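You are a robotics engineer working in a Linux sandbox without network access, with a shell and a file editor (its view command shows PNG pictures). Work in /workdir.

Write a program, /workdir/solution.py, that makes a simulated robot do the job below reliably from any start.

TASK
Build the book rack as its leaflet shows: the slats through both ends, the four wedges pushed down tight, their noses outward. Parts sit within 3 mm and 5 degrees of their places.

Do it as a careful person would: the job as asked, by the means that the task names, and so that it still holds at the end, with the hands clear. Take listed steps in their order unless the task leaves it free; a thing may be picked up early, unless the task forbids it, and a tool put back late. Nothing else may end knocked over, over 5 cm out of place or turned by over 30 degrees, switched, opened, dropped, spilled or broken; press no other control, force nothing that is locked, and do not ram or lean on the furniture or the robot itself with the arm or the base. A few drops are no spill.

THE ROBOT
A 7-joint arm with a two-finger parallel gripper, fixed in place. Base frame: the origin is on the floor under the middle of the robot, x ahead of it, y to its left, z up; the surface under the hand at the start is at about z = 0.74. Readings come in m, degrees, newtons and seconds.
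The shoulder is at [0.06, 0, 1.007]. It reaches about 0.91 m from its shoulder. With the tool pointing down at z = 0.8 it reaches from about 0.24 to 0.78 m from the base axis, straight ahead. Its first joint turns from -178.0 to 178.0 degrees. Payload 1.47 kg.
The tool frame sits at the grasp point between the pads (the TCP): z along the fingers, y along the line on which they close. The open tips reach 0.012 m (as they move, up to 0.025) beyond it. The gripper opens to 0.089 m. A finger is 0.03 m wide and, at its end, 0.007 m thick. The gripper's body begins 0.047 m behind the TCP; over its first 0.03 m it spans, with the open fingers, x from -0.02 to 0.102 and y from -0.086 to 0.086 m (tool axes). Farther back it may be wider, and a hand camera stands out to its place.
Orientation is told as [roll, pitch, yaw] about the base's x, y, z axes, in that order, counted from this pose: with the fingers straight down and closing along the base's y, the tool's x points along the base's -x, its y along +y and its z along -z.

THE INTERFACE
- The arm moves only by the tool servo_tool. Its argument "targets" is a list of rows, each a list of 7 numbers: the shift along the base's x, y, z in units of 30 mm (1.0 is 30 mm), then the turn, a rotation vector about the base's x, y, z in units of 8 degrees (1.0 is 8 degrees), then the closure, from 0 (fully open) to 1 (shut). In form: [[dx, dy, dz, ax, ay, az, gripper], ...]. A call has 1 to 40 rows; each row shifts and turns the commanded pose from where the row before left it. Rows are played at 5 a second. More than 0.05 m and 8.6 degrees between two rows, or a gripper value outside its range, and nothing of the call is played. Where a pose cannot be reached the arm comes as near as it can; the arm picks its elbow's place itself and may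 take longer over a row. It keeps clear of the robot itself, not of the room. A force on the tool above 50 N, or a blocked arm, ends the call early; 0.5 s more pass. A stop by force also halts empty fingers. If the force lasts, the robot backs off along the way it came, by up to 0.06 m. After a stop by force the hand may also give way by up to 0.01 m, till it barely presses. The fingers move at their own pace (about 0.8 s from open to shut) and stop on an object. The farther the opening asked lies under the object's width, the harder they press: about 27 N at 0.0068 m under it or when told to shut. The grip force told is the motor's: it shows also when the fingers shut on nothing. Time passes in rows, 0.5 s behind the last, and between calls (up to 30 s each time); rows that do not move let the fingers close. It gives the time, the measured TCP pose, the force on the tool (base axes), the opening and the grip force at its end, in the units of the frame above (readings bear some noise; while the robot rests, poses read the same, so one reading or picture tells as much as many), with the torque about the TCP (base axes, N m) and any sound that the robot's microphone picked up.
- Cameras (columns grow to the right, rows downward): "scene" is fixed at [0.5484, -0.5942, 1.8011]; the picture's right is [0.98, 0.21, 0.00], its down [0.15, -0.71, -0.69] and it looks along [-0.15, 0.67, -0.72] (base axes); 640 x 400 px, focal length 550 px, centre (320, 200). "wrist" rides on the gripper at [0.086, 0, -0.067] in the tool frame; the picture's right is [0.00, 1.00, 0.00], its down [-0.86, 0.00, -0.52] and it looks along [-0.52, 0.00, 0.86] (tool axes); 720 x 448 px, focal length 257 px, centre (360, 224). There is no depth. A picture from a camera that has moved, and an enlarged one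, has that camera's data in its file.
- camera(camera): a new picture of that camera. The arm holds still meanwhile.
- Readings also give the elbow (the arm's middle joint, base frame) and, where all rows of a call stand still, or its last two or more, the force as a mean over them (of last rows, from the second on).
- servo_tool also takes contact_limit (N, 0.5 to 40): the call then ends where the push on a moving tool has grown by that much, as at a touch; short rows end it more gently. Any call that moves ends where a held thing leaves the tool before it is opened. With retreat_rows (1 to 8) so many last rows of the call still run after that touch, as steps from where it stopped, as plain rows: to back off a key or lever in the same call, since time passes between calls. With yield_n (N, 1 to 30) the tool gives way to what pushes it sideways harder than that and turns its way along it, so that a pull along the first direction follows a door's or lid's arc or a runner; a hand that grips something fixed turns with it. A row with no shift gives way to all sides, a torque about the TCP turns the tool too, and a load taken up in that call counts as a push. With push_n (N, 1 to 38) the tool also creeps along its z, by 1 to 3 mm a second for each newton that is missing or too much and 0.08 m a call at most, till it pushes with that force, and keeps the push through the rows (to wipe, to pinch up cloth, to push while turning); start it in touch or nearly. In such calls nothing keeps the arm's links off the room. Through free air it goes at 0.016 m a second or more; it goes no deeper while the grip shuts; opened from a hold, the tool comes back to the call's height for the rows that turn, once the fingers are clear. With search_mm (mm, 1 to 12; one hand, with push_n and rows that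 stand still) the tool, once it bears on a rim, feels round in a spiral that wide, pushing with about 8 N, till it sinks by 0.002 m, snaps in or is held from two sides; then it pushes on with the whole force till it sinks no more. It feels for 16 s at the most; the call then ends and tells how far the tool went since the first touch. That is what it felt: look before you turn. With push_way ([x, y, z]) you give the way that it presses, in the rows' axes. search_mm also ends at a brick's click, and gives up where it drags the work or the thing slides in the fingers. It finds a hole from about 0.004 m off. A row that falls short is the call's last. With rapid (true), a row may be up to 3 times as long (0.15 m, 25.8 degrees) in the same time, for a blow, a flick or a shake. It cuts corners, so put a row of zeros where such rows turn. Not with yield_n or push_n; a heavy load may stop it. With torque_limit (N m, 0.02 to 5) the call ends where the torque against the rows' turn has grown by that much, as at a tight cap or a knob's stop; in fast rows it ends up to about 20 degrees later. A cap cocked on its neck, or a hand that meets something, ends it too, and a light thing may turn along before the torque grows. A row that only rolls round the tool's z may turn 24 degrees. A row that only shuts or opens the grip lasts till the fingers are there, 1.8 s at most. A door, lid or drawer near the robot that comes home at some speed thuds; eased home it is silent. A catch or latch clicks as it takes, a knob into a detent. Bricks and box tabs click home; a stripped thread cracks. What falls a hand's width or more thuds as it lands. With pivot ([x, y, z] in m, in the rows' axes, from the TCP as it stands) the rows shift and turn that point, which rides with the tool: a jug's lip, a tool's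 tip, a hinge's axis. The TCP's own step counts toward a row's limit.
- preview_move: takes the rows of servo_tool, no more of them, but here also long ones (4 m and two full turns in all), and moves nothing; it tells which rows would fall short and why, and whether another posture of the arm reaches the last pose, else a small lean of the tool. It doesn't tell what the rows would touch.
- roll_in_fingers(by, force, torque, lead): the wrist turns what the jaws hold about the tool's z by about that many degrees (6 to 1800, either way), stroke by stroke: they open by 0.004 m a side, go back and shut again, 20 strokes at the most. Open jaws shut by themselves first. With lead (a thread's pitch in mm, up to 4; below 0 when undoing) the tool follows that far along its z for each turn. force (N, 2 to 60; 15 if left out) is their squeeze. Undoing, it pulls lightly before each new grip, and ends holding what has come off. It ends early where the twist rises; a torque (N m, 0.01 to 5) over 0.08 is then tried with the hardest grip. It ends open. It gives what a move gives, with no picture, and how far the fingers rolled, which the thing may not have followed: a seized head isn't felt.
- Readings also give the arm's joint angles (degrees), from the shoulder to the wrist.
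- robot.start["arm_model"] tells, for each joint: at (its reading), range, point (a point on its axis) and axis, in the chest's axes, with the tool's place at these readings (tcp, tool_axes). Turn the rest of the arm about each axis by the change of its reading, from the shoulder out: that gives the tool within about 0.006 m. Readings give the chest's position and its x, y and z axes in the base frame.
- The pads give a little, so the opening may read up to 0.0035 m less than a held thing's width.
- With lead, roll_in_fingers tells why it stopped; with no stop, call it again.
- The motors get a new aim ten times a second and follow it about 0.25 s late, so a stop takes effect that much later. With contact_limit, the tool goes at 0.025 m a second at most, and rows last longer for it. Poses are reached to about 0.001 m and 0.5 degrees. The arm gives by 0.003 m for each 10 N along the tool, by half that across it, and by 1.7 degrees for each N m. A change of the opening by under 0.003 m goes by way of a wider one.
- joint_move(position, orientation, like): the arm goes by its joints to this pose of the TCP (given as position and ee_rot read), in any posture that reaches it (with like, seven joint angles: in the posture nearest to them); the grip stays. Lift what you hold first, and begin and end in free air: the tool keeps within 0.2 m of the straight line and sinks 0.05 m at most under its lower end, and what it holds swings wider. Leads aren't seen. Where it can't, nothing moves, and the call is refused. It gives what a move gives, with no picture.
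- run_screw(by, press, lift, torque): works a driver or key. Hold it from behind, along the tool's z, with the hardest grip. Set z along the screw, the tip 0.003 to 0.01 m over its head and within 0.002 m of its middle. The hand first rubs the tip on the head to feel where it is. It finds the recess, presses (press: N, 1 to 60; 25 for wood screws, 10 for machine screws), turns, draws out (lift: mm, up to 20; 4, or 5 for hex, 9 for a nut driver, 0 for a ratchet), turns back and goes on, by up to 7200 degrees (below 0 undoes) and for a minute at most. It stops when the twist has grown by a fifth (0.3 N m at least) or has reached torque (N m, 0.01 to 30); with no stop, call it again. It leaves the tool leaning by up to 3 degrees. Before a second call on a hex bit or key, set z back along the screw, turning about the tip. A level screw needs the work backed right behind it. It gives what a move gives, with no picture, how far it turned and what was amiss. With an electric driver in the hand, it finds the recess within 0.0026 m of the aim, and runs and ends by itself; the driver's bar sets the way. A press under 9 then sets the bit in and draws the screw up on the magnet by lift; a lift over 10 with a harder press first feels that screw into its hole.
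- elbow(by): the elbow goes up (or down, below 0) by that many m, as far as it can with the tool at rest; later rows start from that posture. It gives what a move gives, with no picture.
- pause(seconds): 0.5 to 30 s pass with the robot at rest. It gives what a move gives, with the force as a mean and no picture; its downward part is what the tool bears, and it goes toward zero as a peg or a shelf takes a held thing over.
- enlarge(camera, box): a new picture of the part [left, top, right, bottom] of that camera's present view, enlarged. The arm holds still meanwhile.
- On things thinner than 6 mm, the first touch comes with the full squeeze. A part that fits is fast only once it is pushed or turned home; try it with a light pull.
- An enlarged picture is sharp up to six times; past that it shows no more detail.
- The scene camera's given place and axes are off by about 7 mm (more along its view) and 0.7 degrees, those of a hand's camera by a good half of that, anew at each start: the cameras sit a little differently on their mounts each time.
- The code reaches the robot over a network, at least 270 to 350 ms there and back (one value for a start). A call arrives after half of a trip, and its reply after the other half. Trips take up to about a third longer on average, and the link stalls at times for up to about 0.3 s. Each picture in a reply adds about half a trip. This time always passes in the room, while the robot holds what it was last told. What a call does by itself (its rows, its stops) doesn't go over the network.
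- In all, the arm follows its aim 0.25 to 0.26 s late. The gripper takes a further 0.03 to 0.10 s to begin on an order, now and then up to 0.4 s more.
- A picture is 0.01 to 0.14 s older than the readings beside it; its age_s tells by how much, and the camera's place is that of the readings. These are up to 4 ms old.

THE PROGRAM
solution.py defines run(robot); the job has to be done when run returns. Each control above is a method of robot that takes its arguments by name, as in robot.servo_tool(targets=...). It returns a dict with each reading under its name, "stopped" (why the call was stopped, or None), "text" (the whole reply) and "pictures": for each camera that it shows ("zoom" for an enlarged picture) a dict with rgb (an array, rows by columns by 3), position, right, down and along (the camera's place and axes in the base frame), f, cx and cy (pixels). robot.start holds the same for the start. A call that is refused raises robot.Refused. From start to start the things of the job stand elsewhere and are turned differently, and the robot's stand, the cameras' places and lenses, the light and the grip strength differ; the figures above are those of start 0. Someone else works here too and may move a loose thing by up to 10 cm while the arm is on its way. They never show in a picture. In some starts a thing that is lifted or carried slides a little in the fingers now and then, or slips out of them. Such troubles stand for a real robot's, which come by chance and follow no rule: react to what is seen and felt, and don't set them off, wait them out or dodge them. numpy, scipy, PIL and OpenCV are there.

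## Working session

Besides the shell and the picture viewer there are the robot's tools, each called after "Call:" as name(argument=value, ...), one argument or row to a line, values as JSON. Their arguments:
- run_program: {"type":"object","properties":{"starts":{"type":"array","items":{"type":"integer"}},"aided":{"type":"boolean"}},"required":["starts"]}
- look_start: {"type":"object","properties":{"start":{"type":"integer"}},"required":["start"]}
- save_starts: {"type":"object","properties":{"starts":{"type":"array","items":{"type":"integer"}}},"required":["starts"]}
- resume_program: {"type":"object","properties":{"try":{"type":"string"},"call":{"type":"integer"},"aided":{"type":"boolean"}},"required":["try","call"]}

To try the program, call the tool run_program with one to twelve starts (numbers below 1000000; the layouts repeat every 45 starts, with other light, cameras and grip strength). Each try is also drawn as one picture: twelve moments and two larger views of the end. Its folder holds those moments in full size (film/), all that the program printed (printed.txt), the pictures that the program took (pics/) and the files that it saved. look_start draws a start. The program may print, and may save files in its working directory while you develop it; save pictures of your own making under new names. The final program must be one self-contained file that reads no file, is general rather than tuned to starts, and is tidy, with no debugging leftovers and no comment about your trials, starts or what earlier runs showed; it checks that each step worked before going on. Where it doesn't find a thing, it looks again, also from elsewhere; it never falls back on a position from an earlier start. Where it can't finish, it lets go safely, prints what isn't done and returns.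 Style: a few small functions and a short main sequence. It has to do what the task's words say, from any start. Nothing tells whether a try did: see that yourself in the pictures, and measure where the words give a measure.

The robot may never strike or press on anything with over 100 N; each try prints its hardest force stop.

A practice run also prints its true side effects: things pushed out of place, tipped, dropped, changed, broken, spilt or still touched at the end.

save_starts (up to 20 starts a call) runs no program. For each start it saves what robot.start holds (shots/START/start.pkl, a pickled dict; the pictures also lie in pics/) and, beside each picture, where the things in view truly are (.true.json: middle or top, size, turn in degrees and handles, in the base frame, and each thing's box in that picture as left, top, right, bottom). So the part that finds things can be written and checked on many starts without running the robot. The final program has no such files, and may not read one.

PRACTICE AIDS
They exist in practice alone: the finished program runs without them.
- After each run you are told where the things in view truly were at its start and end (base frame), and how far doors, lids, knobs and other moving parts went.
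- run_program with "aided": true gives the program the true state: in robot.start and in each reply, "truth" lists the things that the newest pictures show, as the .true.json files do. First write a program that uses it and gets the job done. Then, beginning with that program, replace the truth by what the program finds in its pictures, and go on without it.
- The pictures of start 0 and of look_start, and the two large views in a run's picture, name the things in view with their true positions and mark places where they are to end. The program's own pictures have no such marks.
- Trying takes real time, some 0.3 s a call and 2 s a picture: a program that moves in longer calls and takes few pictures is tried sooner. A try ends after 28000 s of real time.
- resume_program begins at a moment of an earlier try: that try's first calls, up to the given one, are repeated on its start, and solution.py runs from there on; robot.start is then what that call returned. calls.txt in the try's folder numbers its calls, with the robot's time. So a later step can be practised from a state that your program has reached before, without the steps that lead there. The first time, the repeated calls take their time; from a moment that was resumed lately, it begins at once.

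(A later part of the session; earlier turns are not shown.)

Call:
run_program(
  starts=[0,2,5,7,8,9,14,15,16,17,18,19],
)

```text
start 0: the program ran to its end; ended at 800 s after 418 calls; force stops 0; side effects: none; picture: runs/036_start0/film.png
truly, at the start (base frame, m): rack end middle [0.343, 0.425, 0.802], turned 143.0 degrees; rack end middle [0.633, 0.235, 0.807], turned 41.0 degrees; slat middle [0.137, 0.558, 0.767], turned 55.0 degrees; slat middle [0.205, 0.51, 0.767], turned 55.0 degrees; wedge middle [0.565, 0.005, 0.782], turned -51.0 degrees; wedge middle [0.608, 0.04, 0.782], turned -51.0 degrees; wedge middle [0.651, 0.075, 0.782], turned -51.0 degrees; wedge middle [0.694, 0.109, 0.782], turned -51.0 degrees; slat board middle [0.171, 0.534, 0.75], turned -35.0 degrees
truly, at the end (base frame, m): rack end middle [0.405, 0.211, 0.802], turned 100.0 degrees; rack end middle [0.372, 0.386, 0.802], turned 100.0 degrees; slat middle [0.356, 0.292, 0.785], turned 100.0 degrees; slat middle [0.421, 0.304, 0.785], turned 100.0 degrees; wedge middle [0.441, 0.195, 0.793], turned -80.0 degrees; wedge middle [0.376, 0.184, 0.793], turned -80.0 degrees; wedge middle [0.337, 0.401, 0.793], turned 100.0 degrees; wedge middle [0.4, 0.412, 0.793], turned 100.0 degrees; book rack leaflet middle [0.53, 0.646, 0.873], turned -50.0 degrees; slat board middle [0.171, 0.534, 0.75], turned -35.0 degrees
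The rack is built.

start 2: the program ran to its end; ended at 864 s after 426 calls; force stops 0; side effects: none; picture: runs/036_start2/film.png
truly, at the start (base frame, m): rack end middle [0.329, 0.512, 0.802], turned -45.0 degrees; rack end middle [0.434, 0.382, 0.802], turned 39.0 degrees; slat middle [0.055, 0.638, 0.767], turned 45.0 degrees; slat middle [0.15, 0.487, 0.746], turned 49.0 degrees; wedge middle [0.521, 0.027, 0.782], turned -40.0 degrees; wedge middle [0.557, 0.069, 0.782], turned -40.0 degrees; wedge middle [0.592, 0.111, 0.782], turned -40.0 degrees; wedge middle [0.628, 0.153, 0.782], turned -40.0 degrees; wedge board middle [0.535, 0.147, 0.759], turned -40.0 degrees
truly, at the end (base frame, m): rack end middle [0.42, 0.362, 0.802], turned 32.0 degrees; rack end middle [0.269, 0.268, 0.802], turned 32.0 degrees; slat middle [0.362, 0.287, 0.785], turned 32.0 degrees; slat middle [0.327, 0.343, 0.785], turned 32.0 degrees; wedge middle [0.268, 0.229, 0.793], turned -148.0 degrees; wedge middle [0.233, 0.285, 0.793], turned -148.0 degrees; wedge middle [0.42, 0.402, 0.793], turned 32.0 degrees; wedge middle [0.455, 0.345, 0.793], turned 32.0 degrees; wedge board middle [0.534, 0.148, 0.759], turned -40.0 degrees; book rack leaflet middle [0.483, 0.751, 0.873], turned -38.0 degrees
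The rack is built.

start 5: the program ran to its end; ended at 942 s after 477 calls; force stops 0; side effects: none; picture: runs/036_start5/film.png
truly, at the start (base frame, m): rack end middle [0.332, 0.45, 0.802], turned -64.0 degrees; rack end middle [0.426, 0.254, 0.802], turned -95.0 degrees; slat middle [0.179, 0.6, 0.767], turned 45.0 degrees; slat middle [0.239, 0.541, 0.767], turned 45.0 degrees; wedge middle [0.64, 0.057, 0.782], turned -50.0 degrees; wedge middle [0.682, 0.092, 0.782], turned -50.0 degrees; wedge middle [0.724, 0.127, 0.782], turned -50.0 degrees; wedge middle [0.766, 0.163, 0.782], turned -50.0 degrees; wedge board middle [0.673, 0.173, 0.759], turned -50.0 degrees
truly, at the end (base frame, m): rack end middle [0.362, 0.514, 0.802], turned -31.0 degrees; rack end middle [0.514, 0.422, 0.802], turned -31.0 degrees; slat middle [0.421, 0.44, 0.785], turned -31.0 degrees; slat middle [0.455, 0.496, 0.785], turned -31.0 degrees; wedge middle [0.327, 0.496, 0.793], turned 149.0 degrees; wedge middle [0.361, 0.553, 0.793], turned 149.0 degrees; wedge middle [0.55, 0.44, 0.793], turned -31.0 degrees; wedge middle [0.516, 0.383, 0.793], turned -31.0 degrees; book rack leaflet middle [0.659, 0.667, 0.873], turned -50.0 degrees; wedge board middle [0.673, 0.174, 0.759], turned -50.0 degrees
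the first slat: it slipped out of the fingers
The rack is built.

start 7: the program ran to its end; ended at 898 s after 485 calls; force stops 0; side effects: none; picture: runs/036_start7/film.png
truly, at the start (base frame, m): rack end middle [0.511, 0.421, 0.802], turned 62.0 degrees; rack end middle [0.502, 0.133, 0.807], turned -114.0 degrees; slat middle [0.205, 0.593, 0.767], turned 44.0 degrees; slat middle [0.283, 0.449, 0.746], turned -136.0 degrees; wedge middle [0.638, -0.028, 0.782], turned -43.0 degrees; wedge middle [0.676, 0.012, 0.782], turned -43.0 degrees; wedge middle [0.713, 0.053, 0.782], turned -43.0 degrees; wedge middle [0.751, 0.093, 0.782], turned -43.0 degrees
truly, at the end (base frame, m): rack end middle [0.391, 0.512, 0.802], turned -40.0 degrees; rack end middle [0.528, 0.398, 0.802], turned -40.0 degrees; slat middle [0.438, 0.43, 0.785], turned -40.0 degrees; slat middle [0.48, 0.48, 0.785], turned 140.0 degrees; wedge middle [0.353, 0.5, 0.793], turned 140.0 degrees; wedge middle [0.395, 0.551, 0.793], turned 140.0 degrees; wedge middle [0.565, 0.41, 0.793], turned -40.0 degrees; wedge middle [0.523, 0.359, 0.793], turned -40.0 degrees; book rack leaflet middle [0.685, 0.588, 0.873], turned -52.0 degrees; wedge board middle [0.657, 0.092, 0.759], turned -43.0 degrees; slat board middle [0.234, 0.563, 0.75], turned -46.0 degrees
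the second slat: the slat is not home
The rack is built.

start 8: the program ran to its end; ended at 864 s after 421 calls; force stops 0; side effects: none; picture: runs/036_start8/film.png
truly, at the start (base frame, m): rack end middle [0.386, 0.427, 0.802], turned -52.0 degrees; rack end middle [0.518, 0.191, 0.811], turned 119.0 degrees; slat middle [0.228, 0.619, 0.767], turned 41.0 degrees; slat middle [0.283, 0.556, 0.767], turned 41.0 degrees; wedge middle [0.602, 0.111, 0.782], turned -44.0 degrees; wedge middle [0.64, 0.15, 0.782], turned -44.0 degrees; wedge middle [0.679, 0.189, 0.782], turned -44.0 degrees; wedge middle [0.717, 0.229, 0.782], turned -44.0 degrees; slat board middle [0.256, 0.588, 0.75], turned -49.0 degrees
truly, at the end (base frame, m): rack end middle [0.302, 0.369, 0.802], turned 19.0 degrees; rack end middle [0.471, 0.427, 0.802], turned -161.0 degrees; slat middle [0.397, 0.367, 0.785], turned 19.0 degrees; slat middle [0.376, 0.429, 0.785], turned 19.0 degrees; wedge middle [0.293, 0.331, 0.793], turned -161.0 degrees; wedge middle [0.271, 0.394, 0.793], turned -161.0 degrees; wedge middle [0.48, 0.465, 0.793], turned 19.0 degrees; wedge middle [0.501, 0.403, 0.793], turned 19.0 degrees; wedge board middle [0.623, 0.23, 0.759], turned -44.0 degrees; book rack leaflet middle [0.614, 0.708, 0.873], turned -49.0 degrees; slat board middle [0.256, 0.588, 0.75], turned -49.0 degrees
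The rack is built.

start 9: the program ran to its end; ended at 893 s after 365 calls; force stops 0; side effects: none; picture: runs/036_start9/film.png
truly, at the start (base frame, m): rack end middle [0.195, 0.466, 0.802], turned 49.0 degrees; rack end middle [0.416, 0.379, 0.802], turned -148.0 degrees; slat middle [0.093, 0.682, 0.767], turned 46.0 degrees; slat middle [0.154, 0.624, 0.767], turned 46.0 degrees; wedge middle [0.542, 0.109, 0.782], turned -46.0 degrees; wedge middle [0.581, 0.147, 0.782], turned -46.0 degrees; wedge middle [0.621, 0.185, 0.782], turned -46.0 degrees; wedge middle [0.66, 0.223, 0.782], turned -46.0 degrees; wedge board middle [0.567, 0.227, 0.759], turned -46.0 degrees; book rack leaflet middle [0.493, 0.723, 0.873], turned -48.0 degrees
truly, at the end (base frame, m): rack end middle [0.195, 0.466, 0.802], turned 49.0 degrees; rack end middle [0.5, 0.396, 0.802], turned 130.0 degrees; slat middle [0.467, 0.485, 0.783], turned 131.0 degrees; slat middle [0.419, 0.444, 0.783], turned 129.0 degrees; wedge middle [0.566, 0.253, 0.755], turned -49.0 degrees; wedge middle [0.582, 0.147, 0.782], turned -46.0 degrees; wedge middle [0.621, 0.186, 0.782], turned -46.0 degrees; wedge middle [0.661, 0.224, 0.782], turned -46.0 degrees; wedge board middle [0.567, 0.227, 0.759], turned -46.0 degrees
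the first wedge: it slipped out of the fingers
the first wedge: a wedge is not to be seen
the first wedge: a wedge is not to be seen
the first wedge: a wedge is not to be seen
the first wedge: a wedge is not to be seen
Not done: the first wedge, the second wedge, the second end, the third wedge, the fourth wedge, tightening the wedges

start 14: the program ran to its end; ended at 954 s after 488 calls; force stops 0; side effects: none; picture: runs/036_start14/film.png
truly, at the start (base frame, m): rack end middle [0.299, 0.319, 0.802], turned -46.0 degrees; rack end middle [0.41, 0.223, 0.802], turned 53.0 degrees; slat middle [0.219, 0.488, 0.746], turned -131.0 degrees; slat middle [0.156, 0.555, 0.767], turned 43.0 degrees; wedge middle [0.568, 0.033, 0.782], turned -49.0 degrees; wedge middle [0.61, 0.069, 0.782], turned -49.0 degrees; wedge middle [0.651, 0.105, 0.782], turned -49.0 degrees; wedge middle [0.693, 0.141, 0.782], turned -49.0 degrees; slat board middle [0.128, 0.586, 0.75], turned -47.0 degrees
truly, at the end (base frame, m): rack end middle [0.503, 0.387, 0.802], turned -47.0 degrees; rack end middle [0.383, 0.519, 0.802], turned -47.0 degrees; slat middle [0.467, 0.475, 0.785], turned -47.0 degrees; slat middle [0.419, 0.431, 0.785], turned 133.0 degrees; wedge middle [0.541, 0.394, 0.793], turned -47.0 degrees; wedge middle [0.493, 0.349, 0.793], turned -47.0 degrees; book rack leaflet middle [0.553, 0.634, 0.873], turned -52.0 degrees; wedge board middle [0.599, 0.15, 0.759], turned -49.0 degrees
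the fourth wedge: it slipped out of the fingers
The rack is built.

start 15: the program ran to its end; ended at 464 s after 218 calls; force stops 0; side effects: none; picture: runs/036_start15/film.png
truly, at the start (base frame, m): rack end middle [0.415, 0.313, 0.802], turned -22.0 degrees; rack end middle [0.49, 0.104, 0.811], turned 173.0 degrees; slat middle [0.08, 0.602, 0.767], turned 45.0 degrees; slat middle [0.235, 0.54, 0.753], turned -101.0 degrees; wedge middle [0.568, 0.037, 0.782], turned -37.0 degrees; wedge middle [0.601, 0.081, 0.782], turned -37.0 degrees; wedge middle [0.634, 0.125, 0.782], turned -37.0 degrees; wedge middle [0.668, 0.168, 0.782], turned -37.0 degrees; wedge board middle [0.575, 0.158, 0.759], turned -37.0 degrees
truly, at the end (base frame, m): rack end middle [0.322, 0.189, 0.802], turned -87.0 degrees; rack end middle [0.49, 0.104, 0.811], turned 173.0 degrees; slat middle [0.353, 0.281, 0.783], turned 91.0 degrees; slat middle [0.299, 0.316, 0.775], turned -95.0 degrees; wedge middle [0.568, 0.037, 0.782], turned -37.0 degrees; wedge middle [0.601, 0.081, 0.782], turned -37.0 degrees; wedge middle [0.634, 0.125, 0.782], turned -37.0 degrees; wedge middle [0.668, 0.168, 0.782], turned -37.0 degrees
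the second slat: it slipped out of the fingers
the second slat: an end is not where it was
the second slat: the hand cannot get at a slat
the second slat: the hand cannot get at a slat
the second slat: the hand cannot get at a slat
Not done: the second slat, the first wedge, the second wedge, the second end, the third wedge, the fourth wedge, tightening the wedges

start 16: the program ran to its end; ended at 815 s after 424 calls; force stops 0; side effects: none; picture: runs/036_start16/film.png
truly, at the start (base frame, m): rack end middle [0.349, 0.523, 0.802], turned 61.0 degrees; rack end middle [0.528, 0.426, 0.802], turned 96.0 degrees; slat middle [0.113, 0.63, 0.767], turned 44.0 degrees; slat middle [0.254, 0.315, 0.746], turned 108.0 degrees; wedge middle [0.579, 0.034, 0.782], turned -49.0 degrees; wedge middle [0.62, 0.07, 0.782], turned -49.0 degrees; wedge middle [0.662, 0.106, 0.782], turned -49.0 degrees; wedge middle [0.703, 0.142, 0.782], turned -49.0 degrees
truly, at the end (base frame, m): rack end middle [0.486, 0.368, 0.802], turned 63.0 degrees; rack end middle [0.405, 0.21, 0.802], turned 63.0 degrees; slat middle [0.416, 0.304, 0.785], turned 63.0 degrees; slat middle [0.475, 0.274, 0.785], turned 63.0 degrees; wedge middle [0.425, 0.175, 0.793], turned -117.0 degrees; wedge middle [0.366, 0.205, 0.793], turned -117.0 degrees; wedge middle [0.466, 0.402, 0.793], turned 63.0 degrees; wedge middle [0.525, 0.372, 0.793], turned 63.0 degrees; book rack leaflet middle [0.614, 0.678, 0.873], turned -36.0 degrees; wedge board middle [0.611, 0.151, 0.759], turned -49.0 degrees
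The rack is built.

start 17: the program ran to its end; ended at 807 s after 416 calls; force stops 0; side effects: none; picture: runs/036_start17/film.png
truly, at the start (base frame, m): rack end middle [0.377, 0.424, 0.802], turned 123.0 degrees; rack end middle [0.404, 0.219, 0.811], turned -133.0 degrees; slat middle [0.066, 0.594, 0.767], turned 71.0 degrees; slat middle [0.146, 0.567, 0.767], turned 71.0 degrees; wedge middle [0.443, 0.095, 0.782], turned -51.0 degrees; wedge middle [0.486, 0.13, 0.782], turned -51.0 degrees; wedge middle [0.528, 0.164, 0.782], turned -51.0 degrees; wedge middle [0.571, 0.199, 0.782], turned -51.0 degrees; slat board middle [0.106, 0.58, 0.75], turned -19.0 degrees
truly, at the end (base frame, m): rack end middle [0.255, 0.424, 0.802], turned -171.0 degrees; rack end middle [0.431, 0.453, 0.802], turned -171.0 degrees; slat middle [0.348, 0.405, 0.785], turned 9.0 degrees; slat middle [0.338, 0.471, 0.785], turned 9.0 degrees; wedge middle [0.239, 0.387, 0.793], turned -171.0 degrees; wedge middle [0.229, 0.452, 0.793], turned -171.0 degrees; wedge middle [0.446, 0.489, 0.793], turned 9.0 degrees; wedge middle [0.457, 0.423, 0.793], turned 9.0 degrees; wedge board middle [0.479, 0.211, 0.759], turned -51.0 degrees; book rack leaflet middle [0.448, 0.768, 0.873], turned -51.0 degrees
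The rack is built.

start 18: the program ran to its end; ended at 835 s after 427 calls; force stops 0; side effects: none; picture: runs/036_start18/film.png
truly, at the start (base frame, m): rack end middle [0.488, 0.451, 0.802], turned 165.0 degrees; rack end middle [0.594, 0.309, 0.811], turned -5.0 degrees; slat middle [0.204, 0.467, 0.746], turned 34.0 degrees; slat middle [0.118, 0.595, 0.767], turned 48.0 degrees; wedge middle [0.549, 0.097, 0.782], turned -42.0 degrees; wedge middle [0.586, 0.138, 0.782], turned -42.0 degrees; wedge middle [0.622, 0.179, 0.782], turned -42.0 degrees; wedge middle [0.659, 0.22, 0.782], turned -42.0 degrees; wedge board middle [0.565, 0.216, 0.759], turned -42.0 degrees; slat board middle [0.087, 0.623, 0.75], turned -42.0 degrees; book rack leaflet middle [0.581, 0.654, 0.873], turned -46.0 degrees
truly, at the end (base frame, m): rack end middle [0.34, 0.259, 0.802], turned -106.0 degrees; rack end middle [0.39, 0.43, 0.802], turned 74.0 degrees; slat middle [0.396, 0.336, 0.785], turned 74.0 degrees; slat middle [0.333, 0.354, 0.785], turned 74.0 degrees; wedge middle [0.366, 0.23, 0.793], turned -106.0 degrees; wedge middle [0.303, 0.248, 0.793], turned -106.0 degrees; wedge middle [0.364, 0.46, 0.793], turned 74.0 degrees; wedge middle [0.427, 0.442, 0.793], turned 74.0 degrees; book rack leaflet middle [0.581, 0.654, 0.873], turned -46.0 degrees; wedge board middle [0.565, 0.218, 0.759], turned -42.0 degrees
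The rack is built.

start 19: the program ran to its end; ended at 805 s after 409 calls; force stops 0; side effects: none; picture: runs/036_start19/film.png
truly, at the start (base frame, m): rack end middle [0.355, 0.41, 0.802], turned -125.0 degrees; rack end middle [0.452, 0.145, 0.807], turned 158.0 degrees; slat middle [0.15, 0.6, 0.767], turned 45.0 degrees; slat middle [0.28, 0.322, 0.746], turned -38.0 degrees; wedge middle [0.61, 0.036, 0.782], turned -41.0 degrees; wedge middle [0.646, 0.077, 0.782], turned -41.0 degrees; wedge middle [0.682, 0.118, 0.782], turned -41.0 degrees; wedge middle [0.719, 0.16, 0.782], turned -41.0 degrees; slat board middle [0.18, 0.571, 0.75], turned -45.0 degrees; duster middle [-0.009, 0.696, 0.758], its own corners [[-0.01, 0.784, 0.741], [0.102, 0.729, 0.753], [-0.055, 0.564, 0.741], [-0.114, 0.742, 0.741]], 34% lying open
truly, at the end (base frame, m): rack end middle [0.566, 0.318, 0.802], turned -42.0 degrees; rack end middle [0.434, 0.437, 0.802], turned -42.0 degrees; slat middle [0.478, 0.353, 0.785], turned -42.0 degrees; slat middle [0.522, 0.402, 0.785], turned -42.0 degrees; wedge middle [0.604, 0.328, 0.793], turned -42.0 degrees; wedge middle [0.559, 0.279, 0.793], turned -42.0 degrees; wedge middle [0.396, 0.427, 0.793], turned 138.0 degrees; wedge middle [0.44, 0.476, 0.793], turned 138.0 degrees; book rack leaflet middle [0.602, 0.684, 0.873], turned -47.0 degrees; slat board middle [0.18, 0.571, 0.75], turned -45.0 degrees
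The rack is built.
```

```bash
cd /workdir/dev; ls; wc -l p[0-9]_*.py core.py hooks.py
```

```text
__pycache__
build.py
core.py
exp.py
hooks.py
lens.pkl
lib0.py
meas.py
p1_shapes.py
p2_vision.py
p3_arm.py
p4_survey.py
p5_plan.py
p6_hand.py
p7_job.py
stub.py
sub.py
tabcal.pkl
tabcal.py
viz.py
   259 p1_shapes.py
   211 p2_vision.py
   166 p3_arm.py
   132 p4_survey.py
   123 p5_plan.py
   234 p6_hand.py
   388 p7_job.py
  1513 core.py
    92 hooks.py
  3118 total
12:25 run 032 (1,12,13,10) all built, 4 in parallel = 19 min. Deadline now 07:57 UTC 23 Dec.
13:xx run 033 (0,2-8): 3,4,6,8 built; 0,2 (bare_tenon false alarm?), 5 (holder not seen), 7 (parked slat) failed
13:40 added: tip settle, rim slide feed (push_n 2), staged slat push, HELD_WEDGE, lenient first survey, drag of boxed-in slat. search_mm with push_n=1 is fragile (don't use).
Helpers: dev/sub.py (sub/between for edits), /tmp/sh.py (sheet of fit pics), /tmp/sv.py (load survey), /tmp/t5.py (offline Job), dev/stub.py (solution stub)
```

```bash
cd /workdir/dev; cat p1_shapes.py p2_vision.py
```

```text
"""Build the wedged book rack in the leaflet's order: end, slats, wedges, end, wedges.

Parts are found by fitting their known shapes to the edges in wrist pictures.
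Lengths are in metres, angles in degrees, poses are 4 x 4 matrices in the base frame.
"""
import contextlib
import itertools

import cv2
import numpy as np
from scipy.optimize import least_squares
from scipy.spatial import ConvexHull, cKDTree
from scipy.spatial.transform import Rotation

TABLE = 0.74
MM = 0.001


# ---------------------------------------------------------------- poses

def pose(xyz=(0, 0, 0), roll=0, pitch=0, yaw=0):
    frame = np.eye(4)
    frame[:3, :3] = Rotation.from_euler("xyz", [roll, pitch, yaw], degrees=True).as_matrix()
    frame[:3, 3] = xyz
    return frame


def shift(x=0, y=0, z=0):
    return pose((x, y, z))


def twist(six):
    """The small motion given by a shift and a rotation vector."""
    frame = pose(six[:3])
    frame[:3, :3] = Rotation.from_rotvec(six[3:], degrees=True).as_matrix()
    return frame


def untwist(frame):
    return np.r_[frame[:3, 3], Rotation.from_matrix(frame[:3, :3]).as_rotvec(degrees=True)]


def place(frame, points):
    return np.asarray(points) @ frame[:3, :3].T + frame[:3, 3]


def yaw_of(frame):
    return np.degrees(np.arctan2(frame[..., 1, 0], frame[..., 0, 0]))


def levelled(frame):
    return pose(frame[:3, 3], yaw=yaw_of(frame))


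def both_ways(frame):
    return [frame, frame @ pose(yaw=180)]


def facing_like(frame, other):
    """Of a pose and its half turn, the one that points most like the other."""
    return max(both_ways(frame), key=lambda turned: turned[:3, 0] @ other[:3, 0])


def wrap(angle):
    return (angle + 180) % 360 - 180


def unit(vectors):
    return vectors / (np.linalg.norm(vectors, axis=-1, keepdims=True) + 1e-12)


inv = np.linalg.inv
norm = np.linalg.norm


# ---------------------------------------------------------------- shapes

SHARP, SMOOTH, OPENING, INLAY = range(4)


class Solid:
    """A union of convex pieces, each given by its corners."""

    def __init__(self, pieces):
        self.hulls = [ConvexHull(piece) for piece in pieces]
        self.planes = [np.unique(hull.equations.round(7), axis=0) for hull in self.hulls]
        self.corners = np.concatenate(pieces)

    def gap(self, points):
        """About how far each point is from the solid; negative inside."""
        return np.min([(points @ p[:, :3].T + p[:, 3]).max(1) for p in self.planes], axis=0)

    def hides(self, eye, points):
        hidden = np.zeros(len(points), bool)
        for p in self.planes:
            rate = (points - eye) @ p[:, :3].T
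            cross = -(p[:, :3] @ eye + p[:, 3]) / np.where(rate == 0, 1e-12, rate)
            enter = np.where(rate < 0, cross, 0).max(1)
            hidden |= enter < np.where(rate >= 0, cross, 1).min(1).clip(max=1)
        return hidden

    def filling(self, step):
        points = self.grid(step)
        return points[self.gap(points) < 0]

    def outline(self, step):
        return np.r_[self.corners[::1 + len(self.corners) // 100], self.filling(step)]

    def grid(self, step, margin=0.0):
        low, high = self.corners.min(0) - margin, self.corners.max(0) + margin
        axes = [np.linspace(a + MM, b - MM, int((b - a) / step) + 2) for a, b in zip(low, high)]
        return np.stack(np.meshgrid(*axes), -1).reshape(-1, 3)


class Shape(Solid):
    """A solid with its colours and with points along its edges and markings."""

    def __init__(self, name, pieces, colours, spacing, marks=(), lowest=-1.0, pinched=1.0):
        """Nothing shows below the level `lowest`; above the level `pinched` only edges along y do."""
        super().__init__(pieces)
        self.name, self.colours = name, colours
        rows = np.concatenate([edge_points(*edge, spacing) for edge in self.hull_edges()])
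        points, along, first, second, _ = rows[:, :15].reshape(-1, 5, 3).transpose(1, 0, 2)
        bare = [self.gap(points + 3e-4 * a - 1e-4 * unit(b - a * (a * b).sum(1)[:, None])) > 1e-4
                for a, b in ((first, second), (second, first))]
        shown = (points[:, 2] > lowest) & ((points[:, 2] < pinched) | (np.abs(along[:, 1]) > 0.9))
        rows = np.concatenate([rows[bare[0] & bare[1] & shown]]
                              + [edge_points(*edge, spacing) for mark in marks for edge in mark])
        self.kind = rows[:, 15]
        self.points, self.along, self.first, self.second, self.inward = (
            rows[:, :15].reshape(-1, 5, 3).transpose(1, 0, 2))
        cloud = self.filling(0.003)
        self.cloud = cloud[cloud[:, 2] > lowest]
        self.middle = self.cloud.mean(0)

    def hull_edges(self):
        for hull in self.hulls:
            normals = hull.equations[:, :3]
            for i, neighbours in enumerate(hull.neighbors):
                for k, j in enumerate(neighbours):
                    bend = normals[i] @ normals[j]
                    if i < j and bend < 0.9999:
                        a, b = hull.points[np.delete(hull.simplices[i], k)]
                        yield (a, b, normals[i], normals[j], -normals[i] - normals[j],
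                               SHARP if bend < 0.7 else SMOOTH)


def edge_points(a, b, first, second, inward, kind, spacing):
    count = max(1, round(norm(b - a) / spacing))
    points = a + np.outer((np.arange(count) + 0.5) / count, b - a)
    return np.c_[points, np.tile(np.r_[unit(b - a), first, second, unit(inward), kind], (count, 1))]


def mark(outline, axis, level, kind):
    """The edges of a convex outline drawn on the face at that level of that axis."""
    corners = np.insert(outline[ConvexHull(outline).vertices], axis, level, axis=1)
    normal = np.eye(3)[axis] * np.sign(level)
    return [(a, b, normal, normal, corners.mean(0) - (a + b) / 2, kind)
            for a, b in zip(corners, np.roll(corners, 1, axis=0))]


def prism(outline, axis, low, high):
    return np.concatenate([np.insert(np.asarray(outline, float), axis, level, axis=1) for level in (low, high)])


def rectangle(a, b):
    return np.array([[u, v] for u in a for v in b], float)


def block(half_x, half_y, low, high):
    return prism(rectangle((-half_x, half_x), (-half_y, half_y)), 2, low, high)


def arc(centre, radius, angles):
    angles = np.radians(angles)
    return np.asarray(centre) + radius * np.c_[np.cos(angles), np.sin(angles)]


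END_HALF = 9 * MM           # half the thickness of an end
END_TOP = 124 * MM
MORTISE_Y, MORTISE_Z = 33 * MM, 45 * MM
SHOULDER, SLAT_TIP, SLAT_HALF = 80 * MM, 135 * MM, 6 * MM
HOLE_OUTER = 112.3 * MM     # the wall of a slat's hole on which the wedge bears
WEDGE_LENGTH = 64 * MM
WEDGE_TIP = (5 * MM, 0, -WEDGE_LENGTH)
HOLDER_HOLES = np.array([-82.5, -27.5, 27.5, 82.5]) * MM

WALNUT, CREAM, GREY, GREEN = [(0.47, 0.06)], [(0.28, 0.1)], [(0.15, -0.145)], [(0.0, 0.0)]
ORANGE, OAK = [(0.6, 0.26), (0.75, 0.36), (0.9, 0.46)], [(0.44, 0.37)]


def end_shape():
    """Origin on the table under the middle; x through the plate, z up."""
    hub, oval = np.array([0, 60]), np.array([1.04, 1])
    outlines = [rectangle((-67.4, 67.4), (8, 60)), arc((0, 0), 61, np.arange(-10, 191, 20)) * oval + hub]
    outlines += [arc(arc((0, 0), 50.1, [a])[0] * oval + hub, 15, a + np.arange(-60, 61, 20)) for a in range(0, 181, 20)]
    pieces = [prism(outline * MM, 0, -END_HALF, END_HALF) for outline in outlines]
    foot = np.array([(-44.8, 0.4), (44.8, 0.4), (44.8, 6.7), (12, 16.3), (-12, 16.3), (-44.8, 6.7)]) * MM
    pieces += [prism(foot, 1, side * 47.3 * MM, side * 64.7 * MM) for side in (-1, 1)]
    marks = []
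    for face in (-1, 1):
        for a in range(20, 161, 20):
            petal = np.r_[arc(arc(hub, 11.2, [a])[0], 1.1, [a - 97, a + 97]),
                          arc(arc(hub, 50, [a])[0], 6.1, a + np.linspace(-97, 97, 7))]
            marks.append(mark(petal * MM, 0, face * (END_HALF + 0.15 * MM), INLAY))
        for side in (-1, 1):
            mortise = rectangle((-15.2, 15.2), (-6.05, 6.05)) * MM + (side * MORTISE_Y, MORTISE_Z)
            marks.append(mark(mortise, 0, face * END_HALF, OPENING))
    return Shape("an end", pieces, WALNUT, 4 * MM, marks)


def slat_shape():
    """Origin in the middle; x along the slat, z through its thickness."""
    pieces = [block(SHOULDER, 0.021, -SLAT_HALF, SLAT_HALF)]
    marks = []
    for side in (-1, 1):
        pieces.append(np.r_[prism(rectangle((-15, 15), (-6, 6)) * MM, 0, side * 0.07, side * 0.125),
                            prism(rectangle((-10.3, 10.3), (-2, 2)) * MM, 0, side * 0.13, side * SLAT_TIP)])
        hole = rectangle((side * 0.096, side * HOLE_OUTER), (-6.5 * MM, 6.5 * MM))
        marks += [mark(hole, 2, face * SLAT_HALF, OPENING) for face in (-1, 1)]
    return Shape("a slat", pieces, ORANGE, 3 * MM, marks)


def wedge_shape(**hidden):
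    """Origin at the top of the flat back; x towards the nose, z up."""
    shank = np.array([(0, 0), (16.3, 0), (16.3, -17), (10.7, -62), (9.4, -63.8), (1.2, -63.8), (0, -62)]) * MM
    nose = arc((16.3, -8.4), 8.4, np.linspace(-90, 90, 10)) * MM
    pieces = [prism(outline, 1, -6 * MM, 6 * MM) for outline in (shank, nose)]
    return Shape("a wedge", pieces, CREAM, 1.5 * MM, **hidden)


def holder_shape():
    """The bar in whose holes the wedges wait. Origin on its top; y along it."""
    marks = [mark(rectangle((-7, 7), (-6.5, 6.5)) * MM + (0, y), 2, 1e-6, OPENING) for y in HOLDER_HOLES]
    return Shape("the wedges' holder", [block(0.0192, 0.1068, -0.03, 0)], OAK, 4 * MM, marks)


def fingertip(opening):
    """How far the fingers reach beyond the TCP."""
    return 0.025 - 2.75 * (opening - 0.02) ** 2


def hand_solid(opening, camera=True):
    """Fingers, links, body and camera, in the tool frame."""
    tip, face = fingertip(opening), opening / 2
    pieces = [prism(rectangle((-0.021, 0.104 if camera else 0.025), (-0.045, 0.045)), 2, -0.047, -0.1),
              prism(rectangle((-0.075, 0.05), (-0.05, 0.05)), 2, -0.085, -0.3)]
    finger = np.array([(0, 0), (7.5, 0), (12, -18), (12, -50), (0, -50)]) * MM + (face, tip)
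    links = np.r_[np.array([(3, -41), (14, -41), (43, -75)]) * MM + (face, tip), [(face + 0.043, -0.08), (0.005, -0.08)]]
    for side in (-1, 1):
        pieces += [prism(finger * (side, 1), 0, -0.0155, 0.0155), prism(links * (side, 1), 0, -0.019, 0.019)]
    return Solid(pieces)


END, SLAT, WEDGE, HOLDER = end_shape(), slat_shape(), wedge_shape(), holder_shape()
WEDGE_HEAD, HELD_WEDGE = wedge_shape(lowest=-0.031), wedge_shape(pinched=-0.04)
SLAT_BOARD = Shape("the slats' board", [block(0.09, 0.15, 0, 0.009)], GREY, 6 * MM)
RAILS = Shape("the rails", [block(0.075, 0.005, 0.009, 0.021) + (0, y, 0) for y in (-0.06, 0.06)], OAK, 6 * MM)
WEDGE_BOARD = Shape("the wedges' board", [block(0.1, 0.14, -0.039, -0.03) + (-0.062, 0.0175, 0)], GREY, 6 * MM)


# ---------------------------------------------------------------- vision

def log_colour(rgb):
    return np.log(rgb.astype(np.float32) + 6)


def chroma(colour):
    return np.stack([colour[..., 0] - colour[..., 1], colour[..., 1] - colour[..., 2]], -1)


def table_tint(rgb):
    """The chroma of the green table top; all colours are told relative to it."""
    tints = chroma(log_colour(cv2.blur(rgb, (5, 5)))).reshape(-1, 2)
    return np.median(tints[(tints[:, 0] < -0.1) & (tints[:, 1] > 0)], axis=0)


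def camera_pose(picture):
    frame = pose(picture["position"])
    frame[:3, :3] = Rotation.from_matrix(np.c_[picture["right"], picture["down"], picture["along"]]).as_matrix()
    return frame


class Lens:
    """What is learnt about a camera: the error of its told pose, and its colour cast."""

    def __init__(self, tint=(0, 0)):
        self.error, self.tint, self.calibrated = np.eye(4), tint, False


class View:
    """A picture, with the (solid, pose) pairs that are known to stand in the way."""

    def __init__(self, picture, lens, tool=None, blockers=()):
        self.lens, self.tool, self.blockers = lens, tool, list(blockers)
        self.told = camera_pose(picture)
        self.rgb, self.f = picture["rgb"], picture["f"]
        self.centre = np.array([picture["cx"], picture["cy"]]) - 0.5

    @property
    def camera(self):
        return self.told @ self.lens.error

    def project(self, points):
        local = place(inv(self.camera), points)
        return self.f * local[..., :2] / local[..., 2:].clip(0.01) + self.centre

    def shows(self, points, border=4):
        pixels = self.project(points)
        shown = ((pixels > border) & (pixels < np.array(self.rgb.shape[1::-1]) - border)).all(1)
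        for solid, frame in self.blockers:
            shown &= ~solid.hides(place(inv(frame), self.camera[:3, 3]), place(inv(frame), points))
        return shown

    def mask(self, things):
        """An image that is 1 where one of those (solid, pose) pairs shows."""
        image = np.zeros(self.rgb.shape[:2], np.uint8)
        for solid, frame in things:
            for hull in solid.hulls:
                cv2.fillConvexPoly(image, cv2.convexHull(np.int32(self.project(place(frame, hull.points)).round())), 1)
        return np.float32(cv2.dilate(image, np.ones((5, 5))))

    def sample(self, image, points):
        """What an image of this view holds at an array of points; 0 outside it."""
        return cv2.remap(image, np.float32(self.project(points)), None, cv2.INTER_LINEAR)

    def likeness(self, colour, colours):
        """From 0 to 1: how well each colour agrees with one of those."""
        tint = chroma(colour) - self.lens.tint
        return np.max([np.exp(-((tint - c) ** 2).sum(-1) / (2 * 0.11 ** 2)) for c in colours], axis=0)


class Profiles:
    """The edge strength along short lines across each edge point of a shape that a view shows."""
    HALF = 12

    def __init__(self, shape, frame, view, reach, blockers):
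        eye = place(inv(frame), view.camera[:3, 3])
        sight = unit(eye - shape.points)
        facing = np.array([(sight * normal).sum(1) for normal in (shape.first, shape.second)])
        rim = (facing.max(0) > 0) & (facing.min(0) <= 0.02)
        inner = (facing.min(0) > 0.15) & (shape.kind != SMOOTH)
        chosen = np.flatnonzero((rim & (shape.kind <= SMOOTH)) | inner)
        chosen = chosen[~shape.hides(eye, shape.points[chosen] + 0.6 * MM * sight[chosen])]
        chosen = chosen[view.shows(place(frame, shape.points[chosen]))]
        for solid, other in blockers:
            local = inv(other) @ frame
            chosen = chosen[~solid.hides(place(local, eye), place(local, shape.points[chosen] + MM * sight[chosen]))]
        self.view, self.points = view, shape.points[chosen]
        self.pixels = view.project(place(frame, self.points))
        along, inward = (view.project(place(frame, self.points + 1e-4 * way[chosen])) - self.pixels
                         for way in (shape.along, shape.inward))
        self.normal = unit(along)[:, ::-1] * (1, -1)
        self.normal *= np.where((self.normal * inward).sum(1) > 0, -1, 1)[:, None]
        self.scale = view.f / max(place(inv(view.camera) @ frame, shape.middle)[2], 0.07)
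        self.step = max(0.6, reach * self.scale / self.HALF)
        self.rim, self.kind = rim[chosen], shape.kind[chosen]
        self.strength = self.measure(shape) if len(chosen) else np.zeros((0, 2 * self.HALF + 1))

    def measure(self, shape):
        image = cv2.GaussianBlur(self.view.rgb.astype(np.float32), (0, 0), 0.6 * self.step)
        out = self.normal[:, None] * (np.arange(-self.HALF - 2, self.HALF + 3) * self.step)[:, None]
        side = self.normal[:, None, ::-1] * (1, -1) * max(1.5, self.step)
        colour = np.mean([cv2.remap(image, np.float32(self.pixels[:, None] + out + k * side), None,
                                    cv2.INTER_LINEAR, borderMode=cv2.BORDER_REPLICATE) for k in (-1, 0, 1)], axis=0)
        logs = log_colour(colour)
        change = (colour[:, 3:-1] - colour[:, 1:-3]) / (6 + (colour[:, 4:] + colour[:, :-4]) / 2)
        light = change.mean(-1)
        strength = np.hypot(light, 2 * norm(change - light[..., None], axis=-1))
        like = self.view.likeness(logs, shape.colours)
        inside, outside = like[:, :-4], like[:, 4:]
        weight = np.where(self.rim[:, None], 0.1 + np.sqrt(inside) * (1 - 0.8 * outside),
                          0.1 + 0.6 * np.sqrt(np.maximum(inside, outside)))
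        strength *= np.where(self.kind[:, None] == INLAY, light < 0, weight)
        return strength / (strength + 0.1)

    def offsets(self, frame):
        """Where the points lie on their lines, in steps, with the shape at that pose."""
        return ((self.view.project(place(frame, self.points)) - self.pixels) * self.normal).sum(1) / self.step

    def peaks(self, near, width):
        """The strongest edge near those offsets, and how strong it is."""
        s = self.strength
        steps = np.arange(1 - self.HALF, self.HALF)
        summit = (s[:, 1:-1] >= s[:, :-2]) & (s[:, 1:-1] >= s[:, 2:])
        value = s[:, 1:-1] * summit * np.exp(-0.5 * ((steps - near[:, None]) / width) ** 2)
        rows, best = np.arange(len(s)), value.argmax(1)
        a, b, c = (1 / (1 - s[rows, best + k]) for k in range(3))
        return steps[best] + np.clip((a - c) / (2 * (a - 2 * b + c) - 1e-9), -0.5, 0.5), value[rows, best]


class Fit:
    """The pose, near a guess, at which a shape's edges best agree with some views.

    spread tells how far the guess may be off: in mm along, and in degrees about, the axes of `about`.
    score is the mean strength of the edges where the shape then has them.
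    """

    def __init__(self, shape, guess, views, spread, about=None, blockers=()):
        self.shape, self.guess = shape, guess
        self.about = guess if about is None else about
        self.spread = np.array(spread) * [MM, MM, MM, 1, 1, 1]
        self.off, self.score, self.lines = np.zeros(6), 0.0, []
        size = norm(place(inv(self.about) @ guess, shape.cloud[::7]), axis=1).mean()
        reach = 2.5 * max(self.spread[:3].max(), np.radians(self.spread[3:].max()) * size)
        share, random = 1.0, np.random.default_rng(0)
        for _ in range(6):
            self.lines = [Profiles(shape, self.pose, view, reach * share, blockers) for view in views]
            self.lines = [line for line in self.lines if len(line.points) >= 8]
            if not self.lines:
                return
            self.improve(share, random)
            share = max(share / 2.2, 0.8 * MM / reach)
        self.edges = [line.peaks(line.offsets(self.pose), 1.2 + 0.25 * MM * line.scale / line.step)
                      for line in self.lines]
        self.score = np.concatenate([value for _, value in self.edges]).mean()

    @property
    def pose(self):
        return self.posed(self.off)

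    def posed(self, off):
        return self.about @ twist(off * self.spread) @ inv(self.about) @ self.guess

    def improve(self, share, random):
        """A random search over the profiles, then weighted least squares on the nearest edges."""
        slope = np.concatenate([np.array([line.offsets(self.posed(self.off + 0.01 * axis)) * 100
                                          for axis in np.eye(6)]).T for line in self.lines])
        strength = np.pad(np.concatenate([line.strength for line in self.lines]), ((0, 0), (1, 1)))
        rows, step = np.arange(len(slope))[:, None], np.zeros(6)
        for scatter in share * np.array([1.0, 0.6, 0.35, 0.2]):
            trials = np.r_[[step], step + scatter * random.standard_normal((500, 6))]
            columns = np.rint(slope @ trials.T + Profiles.HALF + 1).astype(int).clip(0, 2 * Profiles.HALF + 2)
            step = trials[np.argmax(strength[rows, columns].mean(0) - 0.002 * ((self.off + trials) ** 2).sum(1))]
        splits = np.cumsum([len(line.points) for line in self.lines])[:-1]
        for width in (2.0, 1.5, 1.5):
            near = slope @ step
            found, value = np.concatenate([line.peaks(part, width) for line, part
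                                           in zip(self.lines, np.split(near, splits))], axis=1)
            weighted = slope.T * 0.3 * value ** 2 / (1 + (found - near) ** 2)
            step = np.linalg.solve(weighted @ slope + np.eye(6), weighted @ found - self.off)
        self.off = self.off + step


def best_fit(fits, least=0.33, enough=0.45):
    """The first of some fits that is good enough, else the one that is clearly best and will do, else None."""
    best = None
    for fit in fits:
        if fit.score > (best.score + 0.02 if best else least):
            best = fit
        if fit.score > enough:
            break
    return best


def calibrate(lens, fits):
    """Find the camera's error from single-view fits of one thing that was seen from several sides."""
    def residuals(x):
        lens.error = twist(x[:6] * scale)
        parts = [x[:6] / [5, 5, 8, 0.5, 0.5, 0.5], x[6:] / 20]
        for fit in fits:
            line, (found, value) = fit.lines[0], fit.edges[0]
            misses = (line.offsets(first @ twist(x[6:] * scale)) - found) * line.step / line.scale
            parts.append(misses / (0.3 * MM) * value * 4 / norm(value))
        return np.concatenate(parts)

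    scale, first = np.array([MM, MM, MM, 1, 1, 1]), fits[0].pose
    x = least_squares(residuals, np.r_[untwist(lens.error) / scale, np.zeros(6)], loss="soft_l1", f_scale=0.5).x
    lens.error = twist(x[:6] * scale)
    return first @ twist(x[6:] * scale)
```

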